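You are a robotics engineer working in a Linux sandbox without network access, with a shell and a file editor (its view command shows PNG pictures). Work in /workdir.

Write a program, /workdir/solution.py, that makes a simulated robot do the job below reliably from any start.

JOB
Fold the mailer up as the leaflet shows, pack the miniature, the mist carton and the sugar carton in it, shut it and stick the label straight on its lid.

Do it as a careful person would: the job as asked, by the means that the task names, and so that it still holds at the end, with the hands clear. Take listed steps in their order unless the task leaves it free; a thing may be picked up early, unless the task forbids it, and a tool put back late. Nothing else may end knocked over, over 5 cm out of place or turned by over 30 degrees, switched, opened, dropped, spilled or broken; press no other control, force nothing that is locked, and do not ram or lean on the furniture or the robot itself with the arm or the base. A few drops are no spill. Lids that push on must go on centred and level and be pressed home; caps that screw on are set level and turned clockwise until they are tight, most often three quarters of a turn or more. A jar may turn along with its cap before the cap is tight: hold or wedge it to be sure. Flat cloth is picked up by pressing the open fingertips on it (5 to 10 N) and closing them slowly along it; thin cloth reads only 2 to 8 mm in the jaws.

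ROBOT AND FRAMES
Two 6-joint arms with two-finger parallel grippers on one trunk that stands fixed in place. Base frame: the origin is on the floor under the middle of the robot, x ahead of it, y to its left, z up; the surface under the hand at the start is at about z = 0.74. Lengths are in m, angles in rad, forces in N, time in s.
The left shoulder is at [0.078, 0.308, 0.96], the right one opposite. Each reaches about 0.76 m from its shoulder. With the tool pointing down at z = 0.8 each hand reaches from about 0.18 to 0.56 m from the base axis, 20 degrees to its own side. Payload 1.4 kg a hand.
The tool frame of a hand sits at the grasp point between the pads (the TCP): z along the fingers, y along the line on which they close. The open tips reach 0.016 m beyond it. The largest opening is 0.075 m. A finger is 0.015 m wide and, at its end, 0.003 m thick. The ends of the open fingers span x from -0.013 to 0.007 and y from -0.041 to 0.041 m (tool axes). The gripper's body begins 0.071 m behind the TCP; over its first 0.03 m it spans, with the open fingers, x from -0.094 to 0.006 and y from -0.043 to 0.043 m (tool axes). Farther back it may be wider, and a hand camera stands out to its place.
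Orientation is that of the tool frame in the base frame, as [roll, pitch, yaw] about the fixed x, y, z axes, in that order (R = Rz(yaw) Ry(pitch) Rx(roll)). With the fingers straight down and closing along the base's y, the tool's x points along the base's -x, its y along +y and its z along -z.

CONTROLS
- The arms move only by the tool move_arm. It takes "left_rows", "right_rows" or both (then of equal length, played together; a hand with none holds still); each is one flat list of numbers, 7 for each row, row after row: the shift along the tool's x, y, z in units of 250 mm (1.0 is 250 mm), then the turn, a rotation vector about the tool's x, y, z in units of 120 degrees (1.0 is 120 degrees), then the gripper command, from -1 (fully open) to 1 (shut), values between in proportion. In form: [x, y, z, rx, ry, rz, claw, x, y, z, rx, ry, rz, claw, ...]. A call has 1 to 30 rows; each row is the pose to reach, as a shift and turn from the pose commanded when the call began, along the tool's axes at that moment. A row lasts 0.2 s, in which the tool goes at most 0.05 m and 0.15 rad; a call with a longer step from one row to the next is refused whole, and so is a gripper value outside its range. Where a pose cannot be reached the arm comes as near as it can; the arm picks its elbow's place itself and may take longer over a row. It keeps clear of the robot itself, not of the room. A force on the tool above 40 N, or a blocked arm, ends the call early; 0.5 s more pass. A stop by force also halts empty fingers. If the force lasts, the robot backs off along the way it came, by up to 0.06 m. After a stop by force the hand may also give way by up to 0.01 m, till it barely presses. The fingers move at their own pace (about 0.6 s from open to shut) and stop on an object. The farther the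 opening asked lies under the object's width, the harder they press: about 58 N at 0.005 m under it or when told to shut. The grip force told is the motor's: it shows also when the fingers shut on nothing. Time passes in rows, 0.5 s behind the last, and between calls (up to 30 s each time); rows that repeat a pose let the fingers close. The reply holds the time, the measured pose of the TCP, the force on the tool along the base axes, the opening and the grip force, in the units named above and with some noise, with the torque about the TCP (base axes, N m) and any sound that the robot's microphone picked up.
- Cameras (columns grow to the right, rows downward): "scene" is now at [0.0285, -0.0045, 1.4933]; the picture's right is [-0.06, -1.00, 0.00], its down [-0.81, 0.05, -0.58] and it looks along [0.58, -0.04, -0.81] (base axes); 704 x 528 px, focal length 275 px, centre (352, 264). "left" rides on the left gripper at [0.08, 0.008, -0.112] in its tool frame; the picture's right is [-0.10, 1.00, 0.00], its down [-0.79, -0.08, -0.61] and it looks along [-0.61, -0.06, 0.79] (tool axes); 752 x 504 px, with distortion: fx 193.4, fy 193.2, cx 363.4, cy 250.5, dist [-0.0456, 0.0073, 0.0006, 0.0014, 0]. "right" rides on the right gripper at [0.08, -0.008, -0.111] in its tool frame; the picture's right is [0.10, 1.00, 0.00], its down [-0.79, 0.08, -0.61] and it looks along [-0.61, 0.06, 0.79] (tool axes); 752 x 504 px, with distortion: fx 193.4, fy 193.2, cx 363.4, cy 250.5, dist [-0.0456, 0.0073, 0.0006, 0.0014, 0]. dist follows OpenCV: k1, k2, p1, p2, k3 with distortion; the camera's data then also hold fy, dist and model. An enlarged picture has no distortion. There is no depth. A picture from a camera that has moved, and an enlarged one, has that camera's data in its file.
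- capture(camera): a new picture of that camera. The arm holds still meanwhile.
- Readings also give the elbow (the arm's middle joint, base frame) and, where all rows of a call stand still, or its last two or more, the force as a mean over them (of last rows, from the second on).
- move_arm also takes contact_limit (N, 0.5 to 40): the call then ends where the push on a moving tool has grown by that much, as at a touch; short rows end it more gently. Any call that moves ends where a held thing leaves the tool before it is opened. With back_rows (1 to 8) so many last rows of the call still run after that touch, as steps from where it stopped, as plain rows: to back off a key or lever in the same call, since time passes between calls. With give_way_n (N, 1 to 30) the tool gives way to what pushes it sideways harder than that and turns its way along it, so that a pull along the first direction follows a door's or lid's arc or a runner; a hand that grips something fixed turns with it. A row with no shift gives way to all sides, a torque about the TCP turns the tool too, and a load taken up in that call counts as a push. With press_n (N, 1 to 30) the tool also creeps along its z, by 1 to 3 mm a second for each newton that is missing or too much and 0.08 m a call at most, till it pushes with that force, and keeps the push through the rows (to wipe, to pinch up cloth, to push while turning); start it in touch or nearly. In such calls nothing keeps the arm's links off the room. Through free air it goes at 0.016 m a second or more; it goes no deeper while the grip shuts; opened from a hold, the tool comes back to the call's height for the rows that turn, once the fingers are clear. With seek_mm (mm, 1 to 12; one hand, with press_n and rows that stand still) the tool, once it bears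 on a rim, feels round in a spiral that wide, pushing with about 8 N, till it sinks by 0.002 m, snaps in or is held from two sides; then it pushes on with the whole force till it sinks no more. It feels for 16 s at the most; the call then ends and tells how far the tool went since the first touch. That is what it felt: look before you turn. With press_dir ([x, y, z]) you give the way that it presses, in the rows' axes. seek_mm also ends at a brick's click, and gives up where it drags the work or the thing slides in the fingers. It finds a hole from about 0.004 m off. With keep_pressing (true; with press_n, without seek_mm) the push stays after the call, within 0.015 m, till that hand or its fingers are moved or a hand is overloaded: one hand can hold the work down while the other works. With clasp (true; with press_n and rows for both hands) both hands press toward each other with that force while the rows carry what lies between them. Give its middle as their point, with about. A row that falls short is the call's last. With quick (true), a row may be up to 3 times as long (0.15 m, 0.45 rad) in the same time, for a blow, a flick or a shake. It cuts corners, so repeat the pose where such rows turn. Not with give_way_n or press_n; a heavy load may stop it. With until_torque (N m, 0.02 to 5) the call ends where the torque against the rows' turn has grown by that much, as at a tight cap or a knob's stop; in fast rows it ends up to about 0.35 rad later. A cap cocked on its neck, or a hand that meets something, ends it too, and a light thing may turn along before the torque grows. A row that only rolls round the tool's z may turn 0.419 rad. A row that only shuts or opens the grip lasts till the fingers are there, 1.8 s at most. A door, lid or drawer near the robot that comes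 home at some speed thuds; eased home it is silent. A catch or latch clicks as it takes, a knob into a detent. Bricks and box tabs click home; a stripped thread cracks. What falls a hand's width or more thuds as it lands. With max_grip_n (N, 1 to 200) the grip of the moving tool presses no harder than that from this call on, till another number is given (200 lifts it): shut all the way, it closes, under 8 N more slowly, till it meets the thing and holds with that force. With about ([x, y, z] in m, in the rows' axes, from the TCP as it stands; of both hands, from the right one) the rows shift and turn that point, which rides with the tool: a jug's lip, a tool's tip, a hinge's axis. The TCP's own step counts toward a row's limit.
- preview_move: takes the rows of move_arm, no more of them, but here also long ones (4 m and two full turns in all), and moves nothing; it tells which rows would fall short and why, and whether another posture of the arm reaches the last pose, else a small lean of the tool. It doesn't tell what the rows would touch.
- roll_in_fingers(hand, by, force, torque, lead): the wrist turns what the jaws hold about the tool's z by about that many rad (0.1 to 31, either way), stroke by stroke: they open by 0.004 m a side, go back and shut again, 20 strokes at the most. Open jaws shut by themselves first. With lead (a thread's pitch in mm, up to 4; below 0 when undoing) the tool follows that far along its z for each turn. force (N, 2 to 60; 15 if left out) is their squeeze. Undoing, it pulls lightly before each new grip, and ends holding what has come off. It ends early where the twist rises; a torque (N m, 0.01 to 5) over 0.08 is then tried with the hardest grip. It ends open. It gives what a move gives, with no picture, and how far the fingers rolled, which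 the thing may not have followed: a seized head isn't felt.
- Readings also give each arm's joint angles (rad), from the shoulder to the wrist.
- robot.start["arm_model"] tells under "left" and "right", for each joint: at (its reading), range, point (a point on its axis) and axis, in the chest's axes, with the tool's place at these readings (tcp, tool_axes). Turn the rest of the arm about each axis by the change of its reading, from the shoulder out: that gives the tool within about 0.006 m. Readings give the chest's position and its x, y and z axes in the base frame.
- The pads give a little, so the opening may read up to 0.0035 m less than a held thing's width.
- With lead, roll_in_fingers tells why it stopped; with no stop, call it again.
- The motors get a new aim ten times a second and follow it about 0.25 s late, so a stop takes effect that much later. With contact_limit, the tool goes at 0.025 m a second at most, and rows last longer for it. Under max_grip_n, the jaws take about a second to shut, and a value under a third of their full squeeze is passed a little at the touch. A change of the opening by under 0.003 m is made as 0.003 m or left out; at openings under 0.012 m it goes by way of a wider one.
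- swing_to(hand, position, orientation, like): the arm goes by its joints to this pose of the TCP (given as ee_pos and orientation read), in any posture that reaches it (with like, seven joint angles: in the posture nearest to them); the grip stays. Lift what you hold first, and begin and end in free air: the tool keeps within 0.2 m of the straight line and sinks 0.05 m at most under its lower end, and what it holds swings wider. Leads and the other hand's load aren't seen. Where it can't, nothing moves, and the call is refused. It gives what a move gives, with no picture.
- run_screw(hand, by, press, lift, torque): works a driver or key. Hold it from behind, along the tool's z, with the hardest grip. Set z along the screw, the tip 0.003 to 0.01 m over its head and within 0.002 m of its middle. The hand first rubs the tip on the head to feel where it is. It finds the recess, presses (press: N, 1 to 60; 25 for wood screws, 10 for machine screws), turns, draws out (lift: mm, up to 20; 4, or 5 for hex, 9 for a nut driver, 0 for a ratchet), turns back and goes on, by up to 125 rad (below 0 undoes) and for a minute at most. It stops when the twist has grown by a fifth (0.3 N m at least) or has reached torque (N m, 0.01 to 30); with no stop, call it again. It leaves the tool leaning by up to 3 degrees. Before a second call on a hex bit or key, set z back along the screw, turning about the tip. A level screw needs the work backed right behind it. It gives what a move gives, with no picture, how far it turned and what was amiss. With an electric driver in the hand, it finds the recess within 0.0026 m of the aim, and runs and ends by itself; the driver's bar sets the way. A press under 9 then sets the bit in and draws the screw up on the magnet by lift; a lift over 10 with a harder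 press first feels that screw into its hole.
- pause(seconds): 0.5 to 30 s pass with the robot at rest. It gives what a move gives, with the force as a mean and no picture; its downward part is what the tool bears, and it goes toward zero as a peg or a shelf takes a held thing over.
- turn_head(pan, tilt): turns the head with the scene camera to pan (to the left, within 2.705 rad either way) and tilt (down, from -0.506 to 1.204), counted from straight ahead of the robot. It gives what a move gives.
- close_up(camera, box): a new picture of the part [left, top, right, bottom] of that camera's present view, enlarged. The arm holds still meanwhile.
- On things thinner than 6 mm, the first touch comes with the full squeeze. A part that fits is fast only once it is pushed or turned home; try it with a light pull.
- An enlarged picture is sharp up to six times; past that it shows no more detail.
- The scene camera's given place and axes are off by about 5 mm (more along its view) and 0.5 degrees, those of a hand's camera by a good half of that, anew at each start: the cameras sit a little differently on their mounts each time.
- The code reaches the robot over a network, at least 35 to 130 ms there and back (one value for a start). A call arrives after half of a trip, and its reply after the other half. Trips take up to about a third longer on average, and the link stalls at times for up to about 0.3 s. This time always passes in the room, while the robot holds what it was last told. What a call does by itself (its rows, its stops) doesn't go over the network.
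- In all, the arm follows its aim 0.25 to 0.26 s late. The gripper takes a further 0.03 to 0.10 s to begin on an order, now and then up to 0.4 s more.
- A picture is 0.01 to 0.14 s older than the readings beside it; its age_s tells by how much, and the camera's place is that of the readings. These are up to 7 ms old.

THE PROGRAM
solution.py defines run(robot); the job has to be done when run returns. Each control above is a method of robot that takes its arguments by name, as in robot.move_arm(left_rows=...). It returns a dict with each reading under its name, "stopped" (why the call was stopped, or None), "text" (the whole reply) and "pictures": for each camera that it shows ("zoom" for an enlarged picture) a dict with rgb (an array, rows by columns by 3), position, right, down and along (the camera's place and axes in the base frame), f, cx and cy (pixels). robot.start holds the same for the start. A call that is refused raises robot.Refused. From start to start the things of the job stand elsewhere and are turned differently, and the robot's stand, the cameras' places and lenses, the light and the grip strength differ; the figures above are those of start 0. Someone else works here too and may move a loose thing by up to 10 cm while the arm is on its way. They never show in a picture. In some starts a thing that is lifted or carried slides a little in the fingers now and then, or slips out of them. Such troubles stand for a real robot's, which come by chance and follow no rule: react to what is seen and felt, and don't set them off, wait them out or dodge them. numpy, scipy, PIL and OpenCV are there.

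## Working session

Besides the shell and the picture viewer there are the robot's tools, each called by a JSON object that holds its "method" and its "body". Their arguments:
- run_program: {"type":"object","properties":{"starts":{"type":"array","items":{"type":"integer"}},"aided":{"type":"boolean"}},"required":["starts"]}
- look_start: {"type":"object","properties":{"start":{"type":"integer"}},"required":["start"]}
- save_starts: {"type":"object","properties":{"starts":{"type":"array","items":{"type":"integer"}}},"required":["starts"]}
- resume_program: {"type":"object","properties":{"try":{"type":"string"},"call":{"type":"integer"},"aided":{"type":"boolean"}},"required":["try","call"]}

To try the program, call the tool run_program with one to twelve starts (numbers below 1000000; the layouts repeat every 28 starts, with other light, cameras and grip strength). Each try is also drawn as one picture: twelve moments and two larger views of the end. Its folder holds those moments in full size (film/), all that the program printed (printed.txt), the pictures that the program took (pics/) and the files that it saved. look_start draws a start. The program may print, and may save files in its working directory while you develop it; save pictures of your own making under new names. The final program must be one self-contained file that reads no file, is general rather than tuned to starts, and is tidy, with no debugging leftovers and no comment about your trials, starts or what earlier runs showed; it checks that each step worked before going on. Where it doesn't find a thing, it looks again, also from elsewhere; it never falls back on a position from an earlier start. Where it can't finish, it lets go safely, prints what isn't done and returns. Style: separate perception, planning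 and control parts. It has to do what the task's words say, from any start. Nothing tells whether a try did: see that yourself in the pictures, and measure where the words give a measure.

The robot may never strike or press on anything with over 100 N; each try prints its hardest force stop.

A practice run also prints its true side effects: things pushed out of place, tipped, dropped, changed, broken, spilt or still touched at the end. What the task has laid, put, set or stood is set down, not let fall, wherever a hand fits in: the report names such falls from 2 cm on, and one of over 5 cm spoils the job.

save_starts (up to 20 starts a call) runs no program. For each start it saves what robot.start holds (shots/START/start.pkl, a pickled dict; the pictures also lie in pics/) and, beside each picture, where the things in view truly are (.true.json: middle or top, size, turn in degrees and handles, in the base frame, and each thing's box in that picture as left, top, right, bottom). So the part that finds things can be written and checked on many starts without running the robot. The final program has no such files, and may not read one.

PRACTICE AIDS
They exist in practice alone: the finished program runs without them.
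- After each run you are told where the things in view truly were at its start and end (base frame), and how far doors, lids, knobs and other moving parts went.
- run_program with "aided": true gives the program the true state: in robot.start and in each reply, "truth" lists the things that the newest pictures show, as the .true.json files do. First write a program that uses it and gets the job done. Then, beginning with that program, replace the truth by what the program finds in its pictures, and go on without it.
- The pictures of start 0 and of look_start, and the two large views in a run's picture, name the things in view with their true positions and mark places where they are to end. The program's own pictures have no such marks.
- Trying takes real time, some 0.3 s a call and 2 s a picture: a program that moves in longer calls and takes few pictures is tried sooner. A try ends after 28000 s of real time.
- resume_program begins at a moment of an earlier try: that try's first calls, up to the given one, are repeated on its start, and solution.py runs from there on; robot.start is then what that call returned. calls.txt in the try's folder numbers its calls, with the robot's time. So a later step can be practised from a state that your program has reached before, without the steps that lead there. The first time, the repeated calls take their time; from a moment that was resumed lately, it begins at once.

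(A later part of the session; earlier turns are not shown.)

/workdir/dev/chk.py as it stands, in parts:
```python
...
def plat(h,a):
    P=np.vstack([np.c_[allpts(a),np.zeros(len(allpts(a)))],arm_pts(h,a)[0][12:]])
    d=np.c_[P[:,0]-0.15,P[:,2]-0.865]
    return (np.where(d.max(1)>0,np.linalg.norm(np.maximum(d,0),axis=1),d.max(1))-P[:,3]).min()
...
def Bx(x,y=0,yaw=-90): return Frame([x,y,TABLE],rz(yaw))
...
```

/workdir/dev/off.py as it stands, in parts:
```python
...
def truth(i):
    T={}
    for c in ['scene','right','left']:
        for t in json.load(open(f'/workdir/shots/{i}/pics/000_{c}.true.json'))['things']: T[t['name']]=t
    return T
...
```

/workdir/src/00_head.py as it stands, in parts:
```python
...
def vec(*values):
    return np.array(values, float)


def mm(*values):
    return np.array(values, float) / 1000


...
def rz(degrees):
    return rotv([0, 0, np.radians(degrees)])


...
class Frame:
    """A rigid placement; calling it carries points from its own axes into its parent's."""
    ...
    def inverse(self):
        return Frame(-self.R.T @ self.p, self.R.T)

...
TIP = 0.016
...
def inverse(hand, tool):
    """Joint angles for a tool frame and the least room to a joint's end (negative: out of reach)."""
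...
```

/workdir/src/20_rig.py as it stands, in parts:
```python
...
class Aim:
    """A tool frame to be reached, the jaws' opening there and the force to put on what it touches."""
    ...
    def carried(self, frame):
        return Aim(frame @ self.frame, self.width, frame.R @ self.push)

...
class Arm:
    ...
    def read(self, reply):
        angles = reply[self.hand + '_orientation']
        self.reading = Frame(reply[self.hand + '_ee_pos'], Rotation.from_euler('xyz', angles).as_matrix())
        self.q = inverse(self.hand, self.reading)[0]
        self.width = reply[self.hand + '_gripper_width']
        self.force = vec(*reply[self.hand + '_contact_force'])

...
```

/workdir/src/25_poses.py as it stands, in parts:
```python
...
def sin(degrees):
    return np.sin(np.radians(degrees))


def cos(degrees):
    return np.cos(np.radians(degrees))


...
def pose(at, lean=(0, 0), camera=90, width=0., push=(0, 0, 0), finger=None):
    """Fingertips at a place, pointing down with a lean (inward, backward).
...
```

```bash
cd /workdir && cat src/40_fold.py dev/close1.py dev/e3.py dev/f1.py dev/f2.py dev/f3.py dev/f4.py dev/f5.py dev/f6.py dev/f7.py dev/mk.sh dev/show.sh
```

```text
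def lift_edge(hand, panel, top):
    """Raise a flat panel by the friction of a fingertip on its edge."""
    hand.rise(100)
    hand.go(panel.at(0, -0.5, press=0, clear=6, up=100), panel.at(0, -0.5, press=0, clear=6, up=10), speed=0.18)
    hand.settle()
    hand.go(panel.at(0, -0.5, press=0, clear=6), speed=0.03)
    hand.go(*(panel.at(0, -0.5, squeeze, 0) for squeeze in (0, 1, 5)), speed=0.02)
    hand.go(*(panel.at(angle, -0.5, 5) for angle in steps(0, top, 3)), speed=0.03)


def fold_back_ear(hand):
    lift_edge(hand, BACK_EAR, 36)
    hand.job.note('lifted', hand)
    hand.go(*(BACK_EAR.at(a, np.interp(a, (36, 80), (0, 12)), np.interp(a, (36, 80), (5, 0))) for a in steps(36, 90, 5)), speed=0.04)
    hand.job.note('90', hand)
    hand.go(*(BACK_EAR.at(a, 12) for a in steps(90, 168, 8)), speed=0.05)
    hand.job.note('168', hand)
    hand.rig.robot.pause(seconds=3)
    hand.go(*(BACK_EAR.at(a, 12, press=0) for a in steps(168, 80, 12)), speed=0.08)
    hand.rise(100)
    hand.job.note('free', hand)


def fold_front_wall(hand):
    lift_edge(hand, FRONT_EAR, 42)
    hand.job.note('lifted', hand)
    hand.go(FRONT_EAR.at(42, 0, press=0), FRONT_EAR.at(27, 0, press=0), FRONT_EAR.at(17, 0, press=0, clear=15), speed=0.04)
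    hand.job.note('ear set', hand)
    hand.go(under_front_ear(150, 50), under_front_ear(150, 8))
    hand.go(under_front_ear(142, 2), under_front_ear(120, 2), speed=0.04)
    hand.job.note('under', hand)
    clamp = pose(on('front earR', (108, -80, 1.5), **{'front earR': 35}), (55, 0))
    hand.go(clamp.opened(12), clamp, clamp, speed=0.05)
    hand.job.note('clamp', hand)
    hand.go(*(clamp.carried(turning('front', 0, a)) for a in steps(0, 33, 6)), speed=0.05)
    hand.job.note('33', hand)
    hand.rig.robot.pause(seconds=3)
    loose = clamp.carried(turning('front', 0, 15)).opened(30)
    hand.go(clamp.carried(turning('front', 0, 15)), loose, loose.shifted(mm(45, 0, 35)), speed=0.08)
    hand.job.note('wall set', hand)
    hand.go(FRONT_WALL.at(14, 10, press=0, clear=18, up=60), FRONT_WALL.at(14, 10, press=0, clear=18))
    hand.settle()
    hand.go(FRONT_WALL.at(14, 10, press=0), FRONT_WALL.at(14, 10, 3), speed=0.04)
    hand.job.note('touch', hand)
    last = 14
    for end in (40, 70, 100, 125, 145, 155):
        hand.go(*(FRONT_WALL.at(a, np.interp(a, (14, 60), (10, 14)), np.interp(a, (14, 60), (3, 0)), np.interp(a, (125, 155), (1, 5)))
                  for a in steps(last, end, 6)), speed=0.05)
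        last = end
        hand.job.note(end, hand)
    hand.rig.robot.pause(seconds=8)
    hand.go(FRONT_WALL.at(145, 14), *(FRONT_WALL.at(a, 14, press=0) for a in steps(145, 76, 12)), speed=0.08)
    hand.go(hand.aim.shifted(mm(0, -25, 45)))
    hand.job.note('free', hand)


def fold_front_ear(hand):
    hand.rise(110)
    hand.go(on_front_ear(0, 44, 70, 85), on_front_ear(0, 44, 0, 85))
    hand.go(on_front_ear(0, 10, 0, 87), on_front_ear(20), speed=0.06)
    hand.job.note('grip', hand)
    hand.go(*(on_front_ear(a) for a in steps(20, 162, 10)), speed=0.1)
    hand.job.note('162', hand)
    hand.rig.robot.pause(seconds=8)
    hand.go(*(on_front_ear(a) for a in steps(162, 90, 15)), on_front_ear(90, 25), on_front_ear(90, 25, 70))
    hand.job.note('free', hand)


def grip_front_wall(hand):
    hand.rise(110)
    hand.go(on_front_wall(110, 44, y=-50), on_front_wall(width=44, y=-50))
    hand.go(on_front_wall(width=10), on_front_wall(), on_front_wall(), on_front_wall(down=12), speed=0.05)


def raise_back_wall(hand):
    hand.rise(110)
    hand.go(on_back_ear(0, 0, 30, 80), on_back_ear(0, 0, 30))
    wall = 0
    for turn in (60, 58, None):
        hand.go(on_back_ear(wall, 0, 12), on_back_ear(wall, 0), on_back_ear(wall, 0), speed=0.05)
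        hand.job.note('grip', hand)
        hand.go(*(on_back_ear(wall + a, a) for a in steps(0, turn or 94 - wall, 6)), speed=0.08)
        hand.job.note('turned', hand)
        if turn:
            hand.rig.robot.pause(seconds=4)
            rest = 0.6 * (wall + turn - 11)
            hand.go(*(on_back_ear(wall + a, a) for a in steps(turn, rest - wall, 8)), on_back_ear(rest, rest - wall, 14), on_back_ear(rest, 0, 14))
            wall = rest
            hand.job.note(f'rest {rest}', hand)
    hand.go(hand.aim.pushing(-20 * UP), speed=0.04)
    hand.job.note('down', hand)


def bend_lid_back(hand):
    hand.rise(200)
    hand.go(against_lid(0, 30), against_lid(0, 4))
    hand.go(*(against_lid(a) for a in steps(0, -50, 8)), speed=0.08)
    hand.job.note('lid back', hand)
    hand.rig.robot.pause(seconds=3)
    hand.go(*(against_lid(a, 5) for a in steps(-50, -10, 10)), against_lid(0, 25))
    hand.job.note('lid free', hand)


def get_under_side(hand, lifted):
    holder, held = hand.other, hand.other.aim
    hand.go(under_side(220, 140), under_side(255, 50))
    holder.go(held.pushing((0, 0, 0)), *lifted, speed=0.06)
    hand.job.note('raised', holder)
    hand.go(under_side(255, 8))
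    hand.go(under_side(215, 8), under_side(212, 30), speed=0.05)
    hand.job.note('under', hand)
    holder.go(*lifted[-2::-1], held.pushing((0, 0, 0)), held, speed=0.06)
    hand.job.note('down', hand, holder)


def roll_side(hand):
    hand.go(*(behind_side(a) for a in steps(15, 90, 8)), speed=0.08)
    hand.job.note('90', hand)
    hand.go(*(over_side(a) for a in steps(0, 90, 15)), speed=0.05)
    hand.job.note('over', hand)
    hand.job.keep()
    clicks = hand.rig.clicks
    hand.go(*(over_side(a) for a in (105, 120, 135, 150, 160, 170)), speed=0.05)
    hand.job.note(170, hand)
    for width in (7.2, 6.2, 7.8, 5):
        hand.go(astride_side(18, 25), astride_side(18, 38), astride_side(width, 38), astride_side(width, 38), speed=0.04)
        for jaws, z, force in ((width, 30, 12), (width, 20, 21), (12, 20, 21)):
            if hand.rig.clicks == clicks:
                hand.go(astride_side(jaws, z, -force * UP), speed=0.04)
                hand.job.note(force, hand)
        hand.go(astride_side(1000 * hand.aim.width, 25), speed=0.06)
        if hand.rig.clicks > clicks:
            return
    raise Trouble('a side wall does not click home')


def carry(hand, target):
    """Lift the mailer by what the hand holds and set it down at another place."""
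    held = hand.aim.pushing((0, 0, 0))
    lifted = held.shifted(0.035 * UP)
    hand.go(held, lifted, speed=0.08)
    hand.job.box = Mailer(target, hand.job.box.angles)
    hand.go(lifted)
    hand.go(held, held.pushing(-12 * UP), speed=0.06)


def fold_wing(hand, lid):
    start = behind_wing(0, lid, 12, 0)
    hand.go(start.shifted(mm(45, 0, 40)), start)
    hand.job.note('behind', hand)
    last = 0
    for end in (45, 90, 120, 150, 172):
        hand.go(*(behind_wing(a, np.interp(a, (0, 45), (lid, -8))) for a in steps(last, end, 10)), speed=0.07)
        hand.job.note(end, hand)
        last = end
    hand.rig.robot.pause(seconds=4)
    hand.go(*(behind_wing(a, -12, 4, 0) for a in steps(172, 80, 15)), speed=0.08)
    hand.go(hand.aim.shifted(mm(50, 0, 20)))
    hand.job.note('free', hand)


def fold_flap(hand, lid):
    hand.go(on_flap(0, lid, 60, 60, -lid), on_flap(0, lid, 60, 0, -lid))
    hand.job.note('astride', hand)
    hand.go(on_flap(10, -10, 30), on_flap(10, -10), on_flap(10, -10), speed=0.06)
    hand.job.note('grip', hand)
    hand.go(*(on_flap(a, np.interp(a, (10, 100), (-10, -28))) for a in steps(10, 100, 8)), speed=0.08)
    hand.job.note('folded', hand)
    hand.rig.robot.pause(seconds=4)
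    hand.go(*(on_flap(a, -22) for a in steps(100, 58, 10)), on_flap(58, -22, 40), on_flap(58, -22, 40, 60))
    hand.job.note('free', hand)


def grip_box(hand):
    hand.go(on_box_front(30, 60), on_box_front(30))
    hand.go(on_box_front(10), on_box_front(), on_box_front(), on_box_front(down=10), speed=0.06)


def release_box(hand):
    hand.go(on_box_front(), on_box_front(24), speed=0.06)
    hand.go(on_box_front(24, 60))

def run(robot):
    j = Dev(robot); L, R = j.L, j.R; j.hide = ('riw','rwt','row','liw','lwt','low','lfe','rfe','lbe','rbe'); note = j.note; x = 86
    R.go(*(over_flap(a, l) for l, a in ((-20,55),(-10,66),(0,80),(12,95),(24,107),(34,114),(42,117))), speed=0.06); note('A', R)
    R.follow([on_lid(l, b, 43, 5, 3.5) for l, b in ((46,10),(51,15),(56,19),(61,22))], 4)
    j.keep()
    R.follow([on_lid(l, 12, w, 6) for l, w in ((63,58),(68,64))], 4)
    L.go(on_side_top(x), on_side_top(x + 30, 30), speed=0.06); note('off', L)
    R.follow([on_lid(l, 12, 68, 7) for l in (76,83,90)], 5)
    for f in (12, 20):
        R.go(on_lid(90, 12, 68, f), speed=0.04); note(f, R)
    j.keep()
    R.rise(130); note('free', R, L)
    j.rig.robot.pause(seconds=10); note('later'); j.keep()

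def run(robot):
    g = Rig(Spy(robot))
    g.move(speed=0.2, left=[parked('left')], right=[parked('right')])
    g.robot.turn_head(pan=0., tilt=1.1)
    blank, view = find_blank(g)
    frame, _, hits = fit_camera(view, view.frame, blank, (3, 2), spread=(.005, .01))
    print(blank.p, blank.yaw, hits, frame.p - view.frame.p)
    g.eye_error = frame @ view.frame.inverse()
    for h in HANDS: calibrate(g, blank, h)
    keep(g, blank=blank)
    for h in HANDS:
        s=SIDE[h]
        for P,R in ((vec(0.40,-0.045+s*0.03,TABLE+CARD),DOWN),(vec(0.36,-0.045+s*0.18,TABLE),rx(-s*45)@DOWN)):
            def at(z): return Aim(Frame(P+vec(0,0,z)-R[:,2]*TIP,R),0.)
            g.move(**{h:[at(0.12),at(0.03)]}); tell(g,h,'above')
            g.settle(h); tell(g,h,'settled')
            for z in (0.012,0.006,0.0,-0.005,-0.01,-0.02,-0.03):
                g.move(speed=0.04,**{h:[at(z)]}); tell(g,h,z); print('    ',np.round(1000*(inverse(h,g.arms[h].command.frame)[0]-g.arms[h].q)), g.reply[h+'_moment'])
            g.move(**{h:[at(0.12)]})
        g.move(**{h:[parked(h)]})

def run(robot):
    j = Dev(robot); L, R = j.L, j.R
    slide(R, Frame([0.40, 0.0, TABLE], rz(-90))); j.note('slid', R); j.observe()
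    R.press((35, 0), (20, 0), 20); j.keep()
    fold_back_ear(L); j.observe()
    R.press((45, 20), (22, 0), 20); j.keep()
    fold_front_wall(L); j.observe(); j.keep()

def run(robot):
    j = Dev(robot); L, R = j.L, j.R
    L.rise(110)
    R.press((140, 0), (5, 0), 15)
    fold_front_ear(L); j.observe(); j.keep()
    R.rise(110); R.go(pose((200, 0, 140), (20, 0)))
    L.press((35, 0), (20, 0), 20)
    fold_back_ear(R); j.observe(); j.keep()
    L.press((140, 0), (5, 0), 15)
    fold_front_ear(R); j.observe(); j.keep()
    R.go(pose((160, 0, 140), (20, 0)))
    grip_front_wall(L); j.observe(); j.note('held', L); j.keep()
    raise_back_wall(R); j.keep()

def run(robot):
    j = Dev(robot); L, R = j.L, j.R
    raise_back_wall(R); j.keep()
    L.rise(110, 40); j.note('L off', R); j.observe(); j.keep()

def run(robot):
    j = Dev(robot); L, R = j.L, j.R
    get_under_side(L, [R.aim.pushing((0,0,0)).shifted(0.042*UP)]); j.observe(); j.keep()
    roll_side(L); j.keep()

def run(robot):
    j = Dev(robot); L, R = j.L, j.R
    j.observe()
    L.go(astride_side(16, 36, y=-15), astride_side(0, 36, y=-15), astride_side(0, 36, y=-15), astride_side(0, 36, -10*UP, y=-15), speed=0.05, max_grip_n=200); j.note('L holds', L)
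    a = R.aim.pushing((0,0,0)); R.go(a, a.opened(16), speed=0.05); j.note('R open', R)
    R.go(a.opened(16).shifted(mm(0,-40,60)), pose((170,-20,150),(30,10)));  j.note('R off', L)
    carry(L, Frame([0.40,0.085,TABLE], rz(-90))); j.note('carried', L); j.observe(); j.keep()
    get_under_side(R, [L.aim.pushing((0,0,0)).shifted(0.035*UP)]); j.observe(); j.keep()
    roll_side(R); j.keep()

def run(robot):
    j = Dev(robot); L, R = j.L, j.R; j.hide = ('riw','rwt','row','liw','lwt','low','lfe','rfe','lbe','rbe'); note = j.note; x = 86
    R.go(*(over_flap(a, l) for l, a in ((-20,55),(-10,66),(0,80),(12,95),(24,107),(34,114),(42,117))), speed=0.06); note('A', R)
    R.follow([on_lid(l, b, 43, 5, 3.5) for l, b in ((46,10),(51,15),(56,19),(61,22))], 4)
    j.keep()
    R.follow([on_lid(l, 12, w, 6) for l, w in ((63,58),(68,64))], 4)
    L.go(on_side_top(x), on_side_top(x + 30, 30), speed=0.06); note('off', L)
    R.follow([on_lid(l, 12, 68, 7) for l in (76,83,90)], 5)
    for f in (12, 20):
        R.go(on_lid(90, 12, 68, f), speed=0.04); note(f, R)
    j.keep()
    R.rise(130); note('free', R, L)
    j.rig.robot.pause(seconds=10); note('later'); j.keep()

def run(robot):
    j = Dev(robot); L, R = j.L, j.R; g = j.rig
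    L.rise(150); g.move(0.2, left=[parked('left')], right=[parked('right')])
    v = g.look(); T = g.robot.truth
    for k, t in T.items():
        if 'label' in k or 'lid' == k: print(t)
    lab = vec(*T['label']['centre'])
    g.look(lab, 0.2); g.look(j.box.frame(mm(0,0,60)), 0.25)
    for P, z in (((0.36,-0.30,0.86),(0.3,-0.1,-1)), ((0.30,-0.36,0.84),(1,0,-0.6))):
        a = tipaim(vec(*P)*1000, z, vec(-1,0,0.0) if z[0] < .5 else vec(0,1,0), 0.075)
        print(g.arms['right'].model.solve(a.frame)[1])
        try: g.move(0.2, right=[a])
        except Trouble as e: print(e); continue
        view, mount = g.hand_view('right'); u = view.project(lab)
        print(u)
        g.robot.close_up(camera='right', box=[int(max(0,u[0]-120)), int(max(0,u[1]-80)), int(min(752,u[0]+120)), int(min(504,u[1]+80))])
    j.keep()
#!/bin/bash
# usage: mk.sh main.py [state.pkl]
cd /workdir; cat src/*.py dev/dbg.py $1 > solution.py
if [ -n "$2" ]; then python3 -c "print('\nSTATE =', repr(open('$2','rb').read()))" >> solution.py; fi
python3 -m py_compile solution.py
#!/bin/bash
cd /workdir; d=$(ls -d runs/* | tail -1); echo $d $(date +%T); cat $d/printed.txt | cut -c1-${1:-200}; ls $d/pics | grep png | sed 's/.png//' | tr '\n' ' '
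```

```bash
cd /workdir && cat dev/dbg.py dev/chk.py dev/off.py dev/mont.py; cat /tmp/a.py; python3 /tmp/a.py
```

```text
import pickle
np.set_printoptions(precision=4, suppress=True, linewidth=170)
LOG = []



class Spy:
    """Counts calls, and logs pictures and truth."""
    def __init__(self, robot):
        self.r = robot; self.start = robot.start; self.Refused = robot.Refused; self.n = globals().get('CALL0', 0); self.truth = {}
    def __getattr__(self, name):
        def call(**kw):
            rep = getattr(self.r, name)(**kw); self.n += 1
            txt = rep.get('text', '')
            if name == 'move_arm' and (globals().get('VERB') or any(w in txt.lower() for w in ('short', 'sound', 'click', 'microphone', 'heard'))):
                print(f'#{self.n} TEXT', ' / '.join(l for l in txt.split('\n') if not l.startswith(('left_', 'right_', 'chest', 'head', 't:')))[:420])
            if rep.get('truth'):
                self.truth = {t['name'].replace('mailer ', ''): t for t in rep['truth']}
            return rep
        return call


def angles(g, tag=''):
    T = g.robot.truth
    m = T.get('mailer', {})
    print(f'#{g.robot.n} t={g.reply["t"]}', tag, m.get('centre'), m.get('yaw'), m.get('tilt'), ' '.join(f"{''.join(w[0] for w in k.split())}={t['now']:.0f}" for k, t in sorted(T.items()) if 'now' in t and abs(t['now']) > 0.5))


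def tell(g, h, tag='', F=None):
    a = g.arms[h]; F = (F or Frame()).inverse()
    print(f'#{g.robot.n}', tag, h[0], 'tip', np.round(F(a.tool(vec(0, 0, TIP))) * 1000, 1), 'err', np.round(F.R @ (a.tool(vec(0, 0, TIP)) - a.aim.frame(vec(0, 0, TIP))) * 1000, 1),
          'L', np.round(F.R @ a.load, 1), 'w', a.width)


def keep(g, **extra):
    """Store the state for a resume from this call."""
    st = dict(arms={h: dict(x=a.model.x, lash=a.lash, lead=a.lead, goal=a.goal, command=(a.command.frame.p, a.command.frame.R, a.command.width), aim=(a.aim.frame.p, a.aim.frame.R, a.aim.width, a.aim.push)) for h, a in g.arms.items()},
              eye=(g.eye_error.p, g.eye_error.R), n=g.robot.n, reply={k: v for k, v in g.reply.items() if k not in ('pictures', 'truth', 'text')},
              extra={k: (('F', v.p, v.R) if isinstance(v, Frame) else v) for k, v in extra.items()})
    pickle.dump(st, open(f'state{g.robot.n}.pkl', 'wb'))
    print('kept', g.robot.n)


def restore(robot):
    st = pickle.loads(STATE)
    r = Spy(robot); r.n = st['n']; r.start = st['reply']
    g = Rig(r)
    for h, s in st['arms'].items():
        a = g.arms[h]; a.model.x, a.lash, a.lead, a.goal = s['x'], s['lash'], s['lead'], s['goal']
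        a.command = Aim(Frame(*s['command'][:2]), s['command'][2]); a.aim = Aim(Frame(*s['aim'][:2]), *s['aim'][2:])
    g.eye_error = Frame(*st['eye'])
    g.look()
    return g, {k: (Frame(v[1], v[2]) if isinstance(v, tuple) and v and v[0] == 'F' else v) for k, v in st['extra'].items()}


def tipaim(P, z, xh, w=0., push=(0, 0, 0), finger=0):
    """Fingertip at P (mm), fingers along z, tool x near xh."""
    z = unit(z); x = unit(np.asarray(xh, float) - z * (z @ xh)); R = np.array([x, np.cross(z, x), z]).T
    return Aim(Frame(np.asarray(P, float) / 1000 - R @ vec(0, finger * (w / 2 + 0.0015), TIP), R), w, push)
def sd(d): return np.sin(np.radians(d))
def cd(d): return np.cos(np.radians(d))
def snap(g, B, tag='', at=(0, 40, 20), size=0.42):
    v = g.look(B(mm(*at)), size); angles(g, tag); return v


def tellf(g, h, tag, F, finger):
    a = g.arms[h]; F = F.inverse(); o = vec(0, finger * (a.width / 2 + 0.0015), TIP); o2 = vec(0, finger * (a.aim.width / 2 + 0.0015), TIP)
    print(f'#{g.robot.n}', tag, h[0], 'tip', np.round(F(a.tool(o)) * 1000, 1), 'aim', np.round(F(a.aim.frame(o2)) * 1000, 1), 'L', np.round(F.R @ a.load, 1), 'w', a.width)


def tip(hand, P, lean=(0, 0), x=270, w=0., push=(0, 0, 0), finger=None):
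    """Left-hand wording, mirrored for the right."""
    m = vec(SIDE[hand], 1, 1)
    z = unit(m * [np.tan(np.radians(lean[0])), np.tan(np.radians(lean[1])), -1]); xh = m * [cd(x), sd(x), 0]
    y = unit(np.cross(z, xh)); R = np.array([np.cross(y, z), y, z]).T
    f = 0 if finger is None else np.sign(y @ (m * finger))
    return Aim(Frame(m * mm(*P) - R @ vec(0, f * (w / 1000 / 2 + 0.0015), TIP), R), w / 1000, m * push)


def tt(g, h, tag, F, finger=None):
    a = g.arms[h]; f = 0 if finger is None else np.sign(a.tool.R[:, 1] @ F.R @ (vec(SIDE[h], 1, 1) * finger)); F = F.inverse()
    o = vec(0, f * (a.width / 2 + 0.0015), TIP); o2 = vec(0, f * (a.aim.width / 2 + 0.0015), TIP)
    r = lambda v: ','.join(f'{x:.0f}' for x in v)
    print(f'  {tag} {h[0]} tip {r(F(a.tool(o)) * 1000)} aim {r(F(a.aim.frame(o2)) * 1000)} L {np.round(F.R @ a.load, 1)} w {a.width * 1000:.1f}')


_HV = {}
def hzoom(g, h, p, r=30, name=None):
    if h not in _HV:
        v, mount = g.hand_view(h); _HV[h] = (v, mount)
    v, mount = _HV[h]; u = v.project(np.asarray(p, float), mount)
    rgb = g.robot.close_up(camera=h, box=[int(u[0] - r * 1.5), int(u[1] - r), int(u[0] + r * 1.5), int(u[1] + r)])['pictures']['zoom']['rgb']
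    if name: cv2.imwrite(name + '.png', cv2.cvtColor(np.ascontiguousarray(rgb), cv2.COLOR_RGB2BGR))
    return rgb
def ang(g, *names):
    T = g.robot.truth
    return [round(T[n]['now']) if n in T else None for n in names]


class X:
    """Experiment helper."""
    def __init__(s, robot):
        s.g, s.st = restore(robot); s.B = s.st['blank']; s.C = s.st.get('C') or s.B @ s.true().inverse()
    def true(s):
        m = s.g.robot.truth['mailer']; return Frame([*m['centre'][:2], TABLE], rz(m['yaw']))
    def go(s, speed=0.1, **k): s.g.move(speed=speed, **{h: [a.carried(s.B) if a else None for a in v] for h, v in k.items()})
    def tgo(s, speed=0.1, **k):
        try: s.go(speed, **k)
        except Trouble as e: print('   !!', str(e)[:110])
    def drive(s, h, aims, most=8, speed=0.06): s.g.drive(h, [a.carried(s.B) for a in aims], most, speed)
    def S(s, *n, at=(0, 40, 30), size=0.45):
        s.g.look(s.B(mm(*at)), size); m = s.g.robot.truth['mailer']; c = (s.B.inverse() @ s.C)(m['centre']) * 1000
        short = {''.join(w[0] for w in k.split()): t for k, t in s.g.robot.truth.items() if 'now' in t}
        return ' '.join(f"{k}={t['now']:.0f}" for k, t in sorted(short.items()) if abs(t['now']) > 0.7) + f" |box {c[0]:.0f},{c[1]:.0f},{c[2]:.0f} {wrap(m['yaw'] - s.B.yaw):.0f} t{m['tilt']}"
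    def now(s, h, d=None):
        a = s.g.arms[h]; B = s.B
        f = 0 if d is None else np.sign(a.tool.R[:, 1] @ B.R @ (vec(SIDE[h], 1, 1) * d)); p = B.inverse()(a.tool(vec(0, f * (a.width / 2 + .0015), TIP))) * 1000; L = B.R.T @ a.load
        return f'{h[0]}({p[0]:.0f},{p[1]:.0f},{p[2]:.1f} L {L[0]:.1f},{L[1]:.1f},{L[2]:.1f} w{a.width * 1000:.0f})'
    def keep(s, **k): keep(s.g, blank=s.B, C=s.C, **k)
    def sync(s):
        s.S(); s.B = s.C @ s.true()
    def lift(s, h, crease, r, y, top=60, N=3.5, T=1., verbose=True):
        D = (-1, 0, 0)
        def A(a, out=0., n=N, t=T, up=0.):
            rr = r + 1.5 + out
            return tip(h, (-crease - rr * cd(a) - 1. * sd(a), y, 1.5 + rr * sd(a) - 1. * cd(a) + up), (8, 0), 270, 40, n * vec(cd(a), 0, -sd(a)) + t * vec(sd(a), 0, cd(a)), finger=D)
        s.go(**{h: [A(0, 6, 0, 0, 100), A(0, 6, 0, 0, 10)]}); s.g.settle(h)
        s.go(0.03, **{h: [A(0, 6, 0, 0)]})
        s.go(0.02, **{h: [A(0, 0, 0, 0), A(0, 0, 1, 0), A(0, 0, N, 0)]}); print('touch', s.now(h, D))
        for a in np.arange(6, top + 1, 6):
            s.go(0.03, **{h: [A(b) for b in (a - 3, a)]})
            if verbose: print(a, s.now(h, D), s.S())
        s.go(0.04, **{h: [A(top, 0, 0, 0), A(top - 15, 0, 0, 0), A(top - 25, 15, 0, 0)]}); print('free', s.S())


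class Dev:
    """Job stand-in that takes the mailer from the truth."""
    hide = ()
    def __init__(s, robot):
        s.rig, s.st = restore(robot); B = s.st['blank']; s.C = s.st.get('C') or B @ s.true().inverse()
        s.box = Mailer(B); s.hands = {h: Hand(s, h) for h in HANDS}; s.L, s.R = s.hands['left'], s.hands['right']
    def true(s):
        m = s.rig.robot.truth['mailer']; return Frame([*m['centre'][:2], TABLE], rz(m['yaw']))
    def S(s, at=(0, 40, 40), size=0.5):
        B = s.box.frame; s.rig.look(B(mm(*at)), size); T = s.rig.robot.truth; m = T['mailer']; c = (B.inverse() @ s.C)(m['centre']) * 1000
        short = {''.join(w[0] for w in k.split()): t for k, t in T.items() if 'now' in t}
        return ' '.join(f"{k}={t['now']:.0f}" for k, t in sorted(short.items()) if abs(t['now']) > 1.5 and not k.startswith(s.hide)) + f" |box {c[0]:.0f},{c[1]:.0f},{c[2]:.0f} {wrap(m['yaw'] - B.yaw):.0f} t{m['tilt']}"
    def now(s, hand):
        a = hand.arm; r = lambda v: ','.join(f'{x:.0f}' for x in v); t = vec(0, 0, TIP)
        now = hand.local(Aim(a.tool, a.width, a.load))
        return f"{hand.side}({r(now.frame(t) * 1000)} e {r((now.frame(t) - hand.aim.frame(t)) * 1000)} L {r(now.push)} w{a.width * 1000:.0f})"
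    def note(s, tag, *hands, **k):
        print(f'#{s.rig.robot.n}', tag, *(s.now(h) for h in hands), s.S(**k))
    def trace(s, hand): s.note(np.round(hand.aim.push, 1), hand)
    def observe(s):
        s.S(); s.box = Mailer(s.C @ s.true())
    def keep(s, **k): keep(s.rig, blank=s.box.frame, C=s.C, **k)
    def tgo(s, hand, *a, **k):
        try: hand.go(*a, **k)
        except Trouble as e: print('   !!', str(e)[20:90])
from scipy.spatial import cKDTree
def panel_dist(M,name,pts):
    loc=M.place(name).inverse()(pts); poly=PANELS[name][3][:,:2]
    a=poly; b=np.roll(poly,-1,0); d=b-a
    t=np.clip(((loc[:,None,:2]-a)*d).sum(2)/(d*d).sum(1),0,1)
    e=np.linalg.norm(loc[:,None,:2]-a-t[...,None]*d,axis=2).min(1)
    x,y=loc[:,0:1],loc[:,1:2]
    ins=(((a[:,1]>y)!=(b[:,1]>y))&(x<a[:,0]+(y-a[:,1])*d[:,0]/np.where(d[:,1]==0,1e-9,d[:,1]))).sum(1)%2==1
    return np.hypot(np.where(ins,0,e),loc[:,2]-0.0015)-0.0015
def arm_pts(h,aim):
    q,room=inverse(h,aim.frame); _,P,ax=chain(h,q); out=[]
    for a,b,r in ((P[1],P[2],.04),(P[2],P[3],.033),(P[3],P[4],.03),(P[4],P[4]+SIDE[h]*ax[4]*0.085,.03)):
        for s in np.linspace(0,1,8): out.append((*(a+s*(b-a)),r))
    return np.array(out),room,q
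def allpts(aim): 
    f,r=hand_points(aim.width); return aim.frame(np.vstack([f,r]))
def hands_gap(al,ar):
    L=np.vstack([np.c_[allpts(al),np.zeros(len(allpts(al)))],arm_pts('left',al)[0]]); R=np.vstack([np.c_[allpts(ar),np.zeros(len(allpts(ar)))],arm_pts('right',ar)[0]])
    from scipy.spatial.distance import cdist
    return (cdist(L[:,:3],R[:,:3])-L[:,3:]-R[:,3]).min()
def plat(h,a):
    P=np.vstack([np.c_[allpts(a),np.zeros(len(allpts(a)))],arm_pts(h,a)[0][12:]])
    d=np.c_[P[:,0]-0.15,P[:,2]-0.865]
    return (np.where(d.max(1)>0,np.linalg.norm(np.maximum(d,0),axis=1),d.max(1))-P[:,3]).min()
def report(M,tag='',near=6,**aims):
    s=tag
    for h,a in aims.items():
        q,room=inverse(h,a.frame); p=allpts(a); f,r=hand_points(a.width); hi=np.r_[f[:,2]<TIP-0.012,np.ones(len(r),bool)]
        s+=f' | {h[0]} room {room:.2f}'+(f'(J{np.argmin(np.minimum(q-Q_LO,Q_HI-q))+1})' if room<0.15 else '')+f' tbl {(p[hi,2].min()-TABLE)*1000:.0f}'
        if plat(h,cmd(h,a))<0.05: s+=f' PLAT {plat(h,cmd(h,a))*1000:.0f}'
        for n in PANELS:
            d=panel_dist(M,n,p[hi]).min()*1000
            if d<near: s+=f' {n}:{d:.0f}'
    if len(aims)==2: s+=f' | gap {hands_gap(aims["left"],aims["right"])*1000:.0f} cmd {hands_gap(cmd("left",aims["left"]),cmd("right",aims["right"]))*1000:.0f}'
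    print(s)
def draw(M,aims,views=((0,90),(0,0),(90,0)),scale=1000,size=420,out='pics/m.png',centre=(0,30,70)):
    ims=[]
    for az,el in views:
        R=(M.frame.R@rz(az)@rx(90-el)); c=M.frame(mm(*centre)); im=np.full((size,size,3),255,np.uint8)
        def pr(p): q=(p-c)@R; return np.round(np.c_[size/2+q[:,0]*scale,size/2-q[:,1]*scale]).astype(np.int32)
        for n in PANELS: cv2.polylines(im,[pr(M.outline(n))],True,(40,90,150),1,cv2.LINE_AA)
        for a,col in zip(aims,((200,60,0),(0,130,0),(0,0,200),(150,0,150))):
            for u in pr(allpts(a)): cv2.circle(im,tuple(u),1,col,-1)
        ims.append(im)
    return np.hstack(ims)
def cmd(h,a):
    q=inverse(h,a.frame)[0]; tool,P,ax=chain(h,q); return Aim(forward(h,q+np.cross(ax,tool(vec(0,0,TIP))-P)@a.push/STIFFNESS),a.width)
def Bx(x,y=0,yaw=-90): return Frame([x,y,TABLE],rz(yaw))
def rep(B,ang_,tag,near=5,**k): report(Mailer(B,ang_),tag,near=near,**{h:(a.mirrored() if h=='left' else a).carried(B) for h,a in k.items()})
import sys,os,glob,json,time
for f in sorted(glob.glob('/workdir/src/*.py'))+['/workdir/dev/dbg.py']: exec(compile(open(f).read(),f,'exec'))
sys.path.insert(0,'/workdir/dev')
from mont import mont
def lastrun(): return sorted(glob.glob('/workdir/runs/*'))[-1]
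def bgr(v): return cv2.cvtColor(v.rgb,cv2.COLOR_RGB2BGR)
def loadview(png):
    j=json.load(open(png[:-4]+'.json')); j['rgb']=cv2.cvtColor(cv2.imread(png),cv2.COLOR_BGR2RGB); return View(j)
def truth(i):
    T={}
    for c in ['scene','right','left']:
        for t in json.load(open(f'/workdir/shots/{i}/pics/000_{c}.true.json'))['things']: T[t['name']]=t
    return T
def dots(im,uv,col=(0,0,255),r=1):
    for u in np.atleast_2d(uv):
        if np.abs(u).max()<3000: cv2.circle(im,tuple(np.round(u*8).astype(int)),r*8,col,-1,cv2.LINE_AA,3)
exec(open('/workdir/dev/chk.py').read())
import sys,cv2,numpy as np
def mont(files,cols,out='pics/m.png',w=None,crop=None):
    ims=[]
    for f in files:
        im=cv2.imread(f) if isinstance(f,str) else f
        if crop: im=im[crop[1]:crop[3],crop[0]:crop[2]]
        if w: im=cv2.resize(im,(w,int(im.shape[0]*w/im.shape[1])),interpolation=cv2.INTER_AREA)
        im=im.copy()
        if isinstance(f,str): cv2.putText(im,f.split('/')[-1][:-4],(4,16),0,0.5,(0,255,255),1)
        ims.append(im)
    H=max(i.shape[0] for i in ims);W=max(i.shape[1] for i in ims)
    rows=(len(ims)+cols-1)//cols
    o=np.zeros((rows*H,cols*W,3),np.uint8)
    for k,i in enumerate(ims): o[k//cols*H:k//cols*H+i.shape[0],k%cols*W:k%cols*W+i.shape[1]]=i
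    cv2.imwrite(out,o)
if __name__=='__main__':
    mont(sys.argv[3:],int(sys.argv[1]),w=int(sys.argv[2]) or None)
exec(open('/workdir/dev/off.py').read())
for i in range(20):
    T=truth(i); f=lambda k:(f"{T[k]['centre'][0]*1000:4.0f},{T[k]['centre'][1]*1000:4.0f},{T[k]['yaw']:4.0f}" if k in T else '      ?       ')
    s=f"{i:2d} box {f('mailer')} | mini {f('miniature')} | mist {f('mist carton')} | sugar {f('sugar carton')} | lab {f('label')}"
    if 'label' in T:
        F=Frame(T['label']['centre'],rz(T['label']['yaw']))
        ok=[]
        for lean in (30,40,50,60,70):
            best=max(min(inverse('right',a.frame)[1],plat('right',a)*10) for a in [pose((0,-22,0),(0,lean),c,20).carried(F) for c in (0,180)])
            ok.append(f'{best:5.2f}')
        s+=' '+' '.join(ok)
    print(s)
 0 box  472,-188,-115 | mini  372, 128,  23 | mist  470, 213, -78 | sugar  559, 101, -76 | lab  550,-471, -84  1.06  1.04  0.99  0.91  0.62
 1 box  460,  29,-130 | mini  348, 379,  31 | mist  400, 246,-131 | sugar  540, 383, 162 | lab  324,-419, -65  0.53  0.33  0.14 -0.03 -0.21
 2 box  399, -23,-119 | mini  423, 415,-161 | mist  423, 266,-130 | sugar  566, 301, -48 | lab  473,-344, -83  0.82  0.64  0.50  0.39  0.10
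 3 box  383,-100, -86 | mini  369, 195,  48 | mist  461, 336, 161 | sugar  491, 130, -75 | lab  389,-462,-103  0.62  0.45  0.31  0.21 -0.08
 4 box  420, -50, -95 | mini  465, 323, -29 | mist  565, 154,  82 | sugar  587, 311,  28 | lab  551,-352, -90  0.70  0.69  0.67  0.64  0.26
 5 box  425, -45, -96 | mini  374, 265,  -5 | mist  590, 196, -11 | sugar  428, 373, 153 | lab  407,-370,-101  0.48  0.31  0.15  0.05 -0.47
 6 box  391,   4, -79 | mini  311, 311,  66 | mist  449, 299,  33 | sugar  460, 407,  -5 | lab  321,-308,-105  0.25  0.11 -0.02 -0.12 -0.52
 7 box  372, -94, -81 | mini  467, 265, 126 | mist  535, 118, -36 | sugar  367, 403,-176 | lab  418,-403, -61  0.99  0.90  0.72  0.55  0.38
 8 box  329,-158,-113 | mini  333, 326,-147 | mist  526, -19,  43 | sugar  511, 215, -66 | lab  478,-415, -77  1.05  0.90  0.77  0.67  0.50
 9 box  407, -98, -96 | mini  366, 369,  95 | mist  528, 111, 109 | sugar  615, 227, 146 | lab  493,-399, -69  1.15  1.01  0.86  0.72  0.60
10 box  439,-134, -78 | mini  385, 201,  15 | mist  488,  98, -52 | sugar  575, 228,  60 | lab  611,-446,-118  0.82  0.80  0.77  0.72  0.57
11 box  357, -59,  57 | mini  247, 242, 112 | mist  348, 162, -57 | sugar  371, 279,-129 | lab  270,-424, -57  0.29  0.14  0.01 -0.15 -0.41
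12 box  431, -13,-156 | mini  331, 285,  52 | mist  570, 229, -79 | sugar  447, 347,  77 | lab  321,-432, -67  0.52  0.32  0.14 -0.05 -0.21
13 box  528, -81, 136 | mini  613, 236, -25 | mist  600, 396, 134 | sugar  415, 289, -25 | lab  441,-363, -94  0.64  0.46  0.31  0.21 -0.17
14 box  388, -42,-101 | mini  346, 261, 169 | mist  539, 128,-150 | sugar  463, 273,  73 | lab  547,-418, -63  0.97  0.97  0.82  0.67  0.54
15 box  467, -38, -80 | mini  458, 294,-175 | mist  582, 298,  65 | sugar  638, 410,  -8 | lab  384,-379, -93  0.47  0.31  0.17  0.07 -0.32
16 box  246, -65, -89 | mini  422, 177,-100 | mist  470, 319, -76 | sugar  509, 121,  -7 | lab  310,-408, -61  0.42  0.23  0.05 -0.09 -0.26
17 box  290, -65, -95 | mini  416, 206,-114 | mist  286, 259,  -9 | sugar  220, 120,  94 | lab  299,-440, -81  0.42  0.23  0.08 -0.08 -0.26
18 box  381, -32, -90 | mini  473, 344, -97 | mist  583, 349, -86 | sugar  518, 231, 171 | lab  421,-379,-108  0.57  0.40  0.25  0.15 -0.25
19 box  452, -44,-133 | mini  367, 164,  99 | mist  422, 283,-138 | sugar  488, 193,-178 | lab  437,-493, -76  1.10  0.94  0.78  0.62  0.47
```

```bash
cd /workdir && ls runs | tail -5 && ls runs/057*/pics && cat runs/057*/printed.txt | cut -c1-400 && python3 dev/mont.py 2 640 $(ls runs/057*/pics/*zoom.png | tail -4)
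```

```text
053_start5
054_start5
055_start5
056_start5
057_start5
784_zoom.json
784_zoom.png
785_scene.json
785_scene.png
792_scene.json
792_scene.png
793_zoom.json
793_zoom.png
794_zoom.json
794_zoom.png
797_right.json
797_right.png
798_zoom.json
798_zoom.png
{'name': 'label', 'centre': [0.407, -0.37, 0.815], 'size': [0.048, 0.066, 0.0], 'yaw': -101.0, 'tilt': 0, 'foot_top_z': [0.815, 0.816]}
{'name': 'label feeder', 'centre': [0.456, -0.38, 0.777], 'size': [0.12, 0.118, 0.075], 'yaw': -101.0, 'tilt': 0, 'foot_top_z': [0.74, 0.815]}
0.8691980528363326
[299.8756 222.2851]
-0.10054294748051662
the right hand cannot reach [ 0.286 -0.36   0.848]
kept 732
```

View /workdir/pics/m.png

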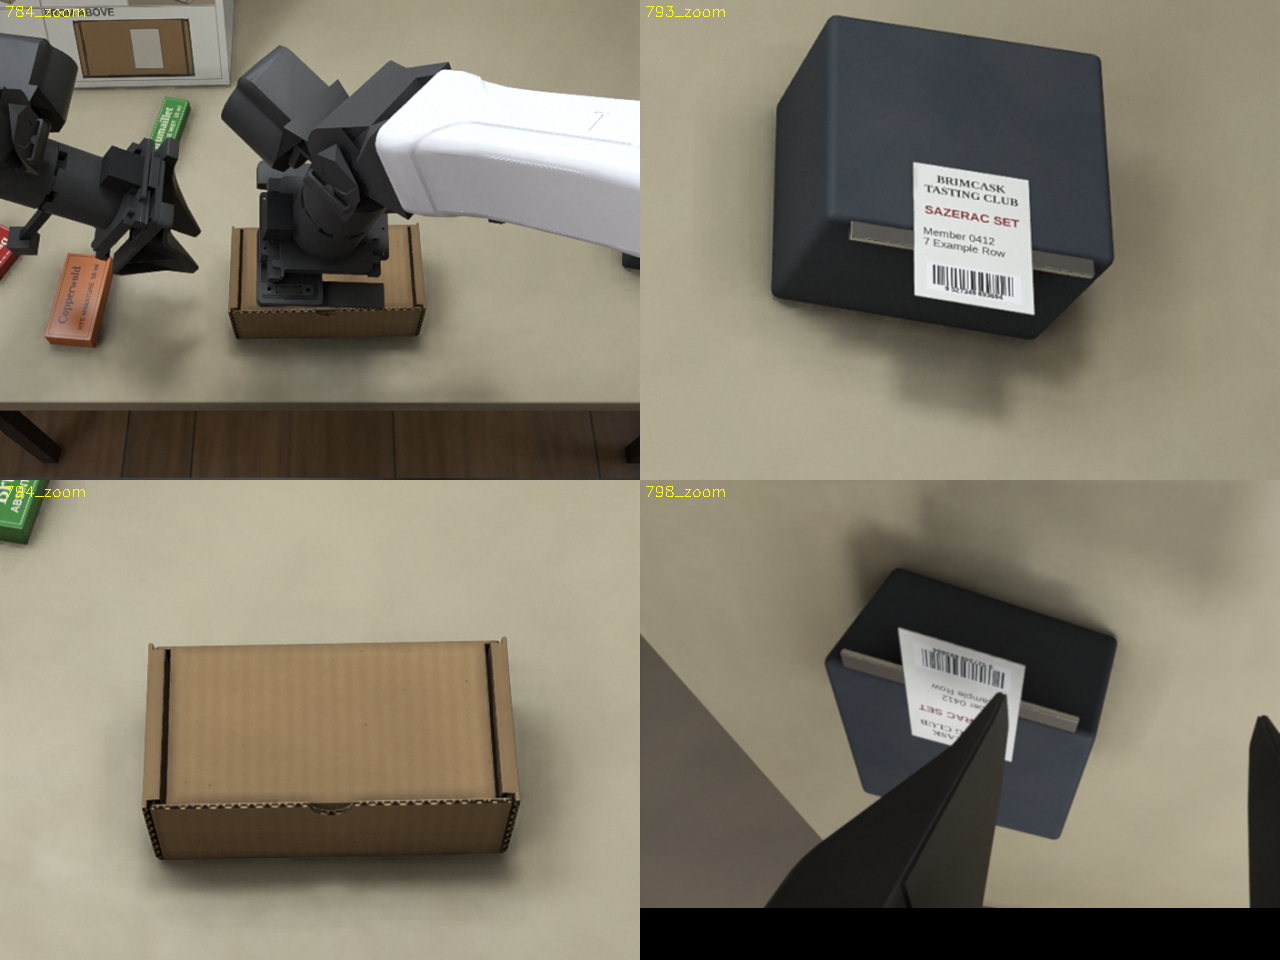

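```bash
cd /workdir && cat > /tmp/b.py <<'E'
exec(open('/workdir/dev/off.py').read())
def lp(at,az,lean,cam,w):
    z=vec(-sin(lean)*sin(az),sin(lean)*cos(az),-cos(lean)); x=cam*vec(cos(az),sin(az),0); R=np.array([x,np.cross(z,x),z]).T
    return Aim(Frame(mm(*at)-R@vec(0,0,TIP),R),w/1000)
Fs=[Frame(truth(i)['label']['centre'],rz(truth(i)['label']['yaw'])) for i in range(20)]
for az in (0,20,40,60,75,90):
  for cam in (1,-1):
    s=f'az{az} cam{cam}:'
    for lean in (40,50,60,70,80,88):
        r=[min(inverse('right',a.frame)[1],plat('right',a)*10) for a in [lp((0,-22,0),az,lean,cam,20).carried(F) for F in Fs]]
        b=lp((0,-22,72),az,lean,cam,20).carried(Bx(0.42,-0.05))
        s+=f' {lean}:{sum(x<0.05 for x in r):2d}/{min(inverse("right",b.frame)[1],plat("right",b)*10):5.2f}'
    print(s)
E
python3 /tmp/b.py
```

```text
az0 cam1: 40:10/ 1.00 50:12/ 0.85 60:12/ 0.54 70:15/ 0.35 80:18/ 0.03 88:20/-0.19
az0 cam-1: 40: 1/-0.13 50: 3/-0.10 60: 6/-0.03 70:11/ 0.09 80:14/-0.18 88:19/-0.54
az20 cam1: 40:15/ 0.77 50:15/ 0.63 60:16/ 0.51 70:17/ 0.19 80:18/-0.19 88:19/-0.48
az20 cam-1: 40: 1/ 0.29 50: 4/ 0.31 60: 6/ 0.34 70: 7/-0.02 80:11/-0.43 88:17/-0.69
az40 cam1: 40:19/ 0.53 50:19/ 0.49 60:19/ 0.38 70:17/-0.02 80:18/-0.42 88:20/-0.66
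az40 cam-1: 40: 1/ 0.66 50: 3/ 0.52 60: 7/ 0.42 70: 9/ 0.04 80:11/-0.36 88:17/-0.62
az60 cam1: 40:19/ 0.15 50:19/ 0.18 60:17/ 0.22 70:20/ 0.05 80:19/-0.38 88:18/-0.66
az60 cam-1: 40: 3/ 0.85 50: 7/ 0.71 60:12/ 0.61 70:12/ 0.36 80:12/-0.07 88:19/-0.38
az75 cam1: 40:16/-0.18 50:15/-0.15 60:20/-0.08 70:20/ 0.05 80:20/-0.13 88:19/-0.51
az75 cam-1: 40: 6/ 0.98 50:10/ 0.83 60:13/ 0.68 70:15/ 0.55 80:18/ 0.27 88:19/-0.16
az90 cam1: 40:15/-0.55 50:19/-0.56 60:20/-0.52 70:20/-0.42 80:19/-0.14 88:19/-0.22
az90 cam-1: 40: 8/ 0.88 50:14/ 0.71 60:17/ 0.53 70:18/ 0.37 80:19/ 0.22 88:20/ 0.14
```

```bash
cd /workdir && cat > /tmp/b.py <<'E'
exec(open('/workdir/dev/off.py').read())
Fs=[Frame(truth(i)['label']['centre'],rz(truth(i)['label']['yaw'])) for i in range(20)]
def room(a): return min(inverse('right',a.frame)[1],plat('right',a)*10)
for cam in (0,180):
  for i in (-20,0,20,35,50):
    s=f'cam{cam} in{i}:'
    for lean in (30,40,50,60,70):
        r=[min(room(pose((0,-22,z),(i,lean),cam,20).carried(F)) for z in (-8,50)) for F in Fs]
        b=[room(pose((0,-22,72),(i,lean),cam,20).carried(Bx(x,y))) for x,y in ((0.40,0),(0.42,-0.08))]
        s+=f' {lean}:{sum(x<0.08 for x in r):2d}/{b[0]:5.2f},{b[1]:5.2f}'
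    print(s)
E
python3 /tmp/b.py
```

```text
cam0 in-20: 30: 9/ 0.57, 0.86 40: 9/ 0.79, 0.82 50:10/ 0.66, 0.70 60:11/ 0.43, 0.58 70:15/ 0.21, 0.41
cam0 in0: 30:10/ 1.07, 1.03 40:10/ 0.95, 0.89 50:12/ 0.76, 0.77 60:13/ 0.39, 0.54 70:15/ 0.15, 0.34
cam0 in20: 30:11/ 0.98, 0.77 40:12/ 0.88, 0.65 50:13/ 0.76, 0.56 60:13/ 0.38, 0.51 70:16/ 0.11, 0.26
cam0 in35: 30:14/ 0.78, 0.63 40:15/ 0.69, 0.51 50:15/ 0.65, 0.43 60:15/ 0.39, 0.40 70:17/ 0.09, 0.20
cam0 in50: 30:17/ 0.63, 0.53 40:18/ 0.55, 0.42 50:16/ 0.50, 0.34 60:15/ 0.41, 0.26 70:17/ 0.10, 0.01
cam180 in-20: 30: 2/-0.53,-0.31 40: 3/-0.55,-0.31 50: 7/-0.53,-0.26 60: 9/-0.44,-0.15 70:12/-0.23, 0.03
cam180 in0: 30: 0/-0.29,-0.07 40: 1/-0.29,-0.06 50: 6/-0.26,-0.03 60: 8/-0.19, 0.03 70:12/-0.05, 0.14
cam180 in20: 30: 0/-0.11, 0.10 40: 1/-0.10, 0.11 50: 3/-0.07, 0.12 60: 6/-0.02, 0.16 70:11/ 0.07,-0.02
cam180 in35: 30: 2/-0.02, 0.20 40: 1/ 0.00, 0.20 50: 2/ 0.04, 0.21 60: 6/ 0.08, 0.22 70:11/ 0.13,-0.13
cam180 in50: 30:10/ 0.02, 0.27 40: 9/ 0.07, 0.27 50: 8/ 0.11, 0.29 60: 7/ 0.16, 0.11 70: 8/-0.02,-0.22
```

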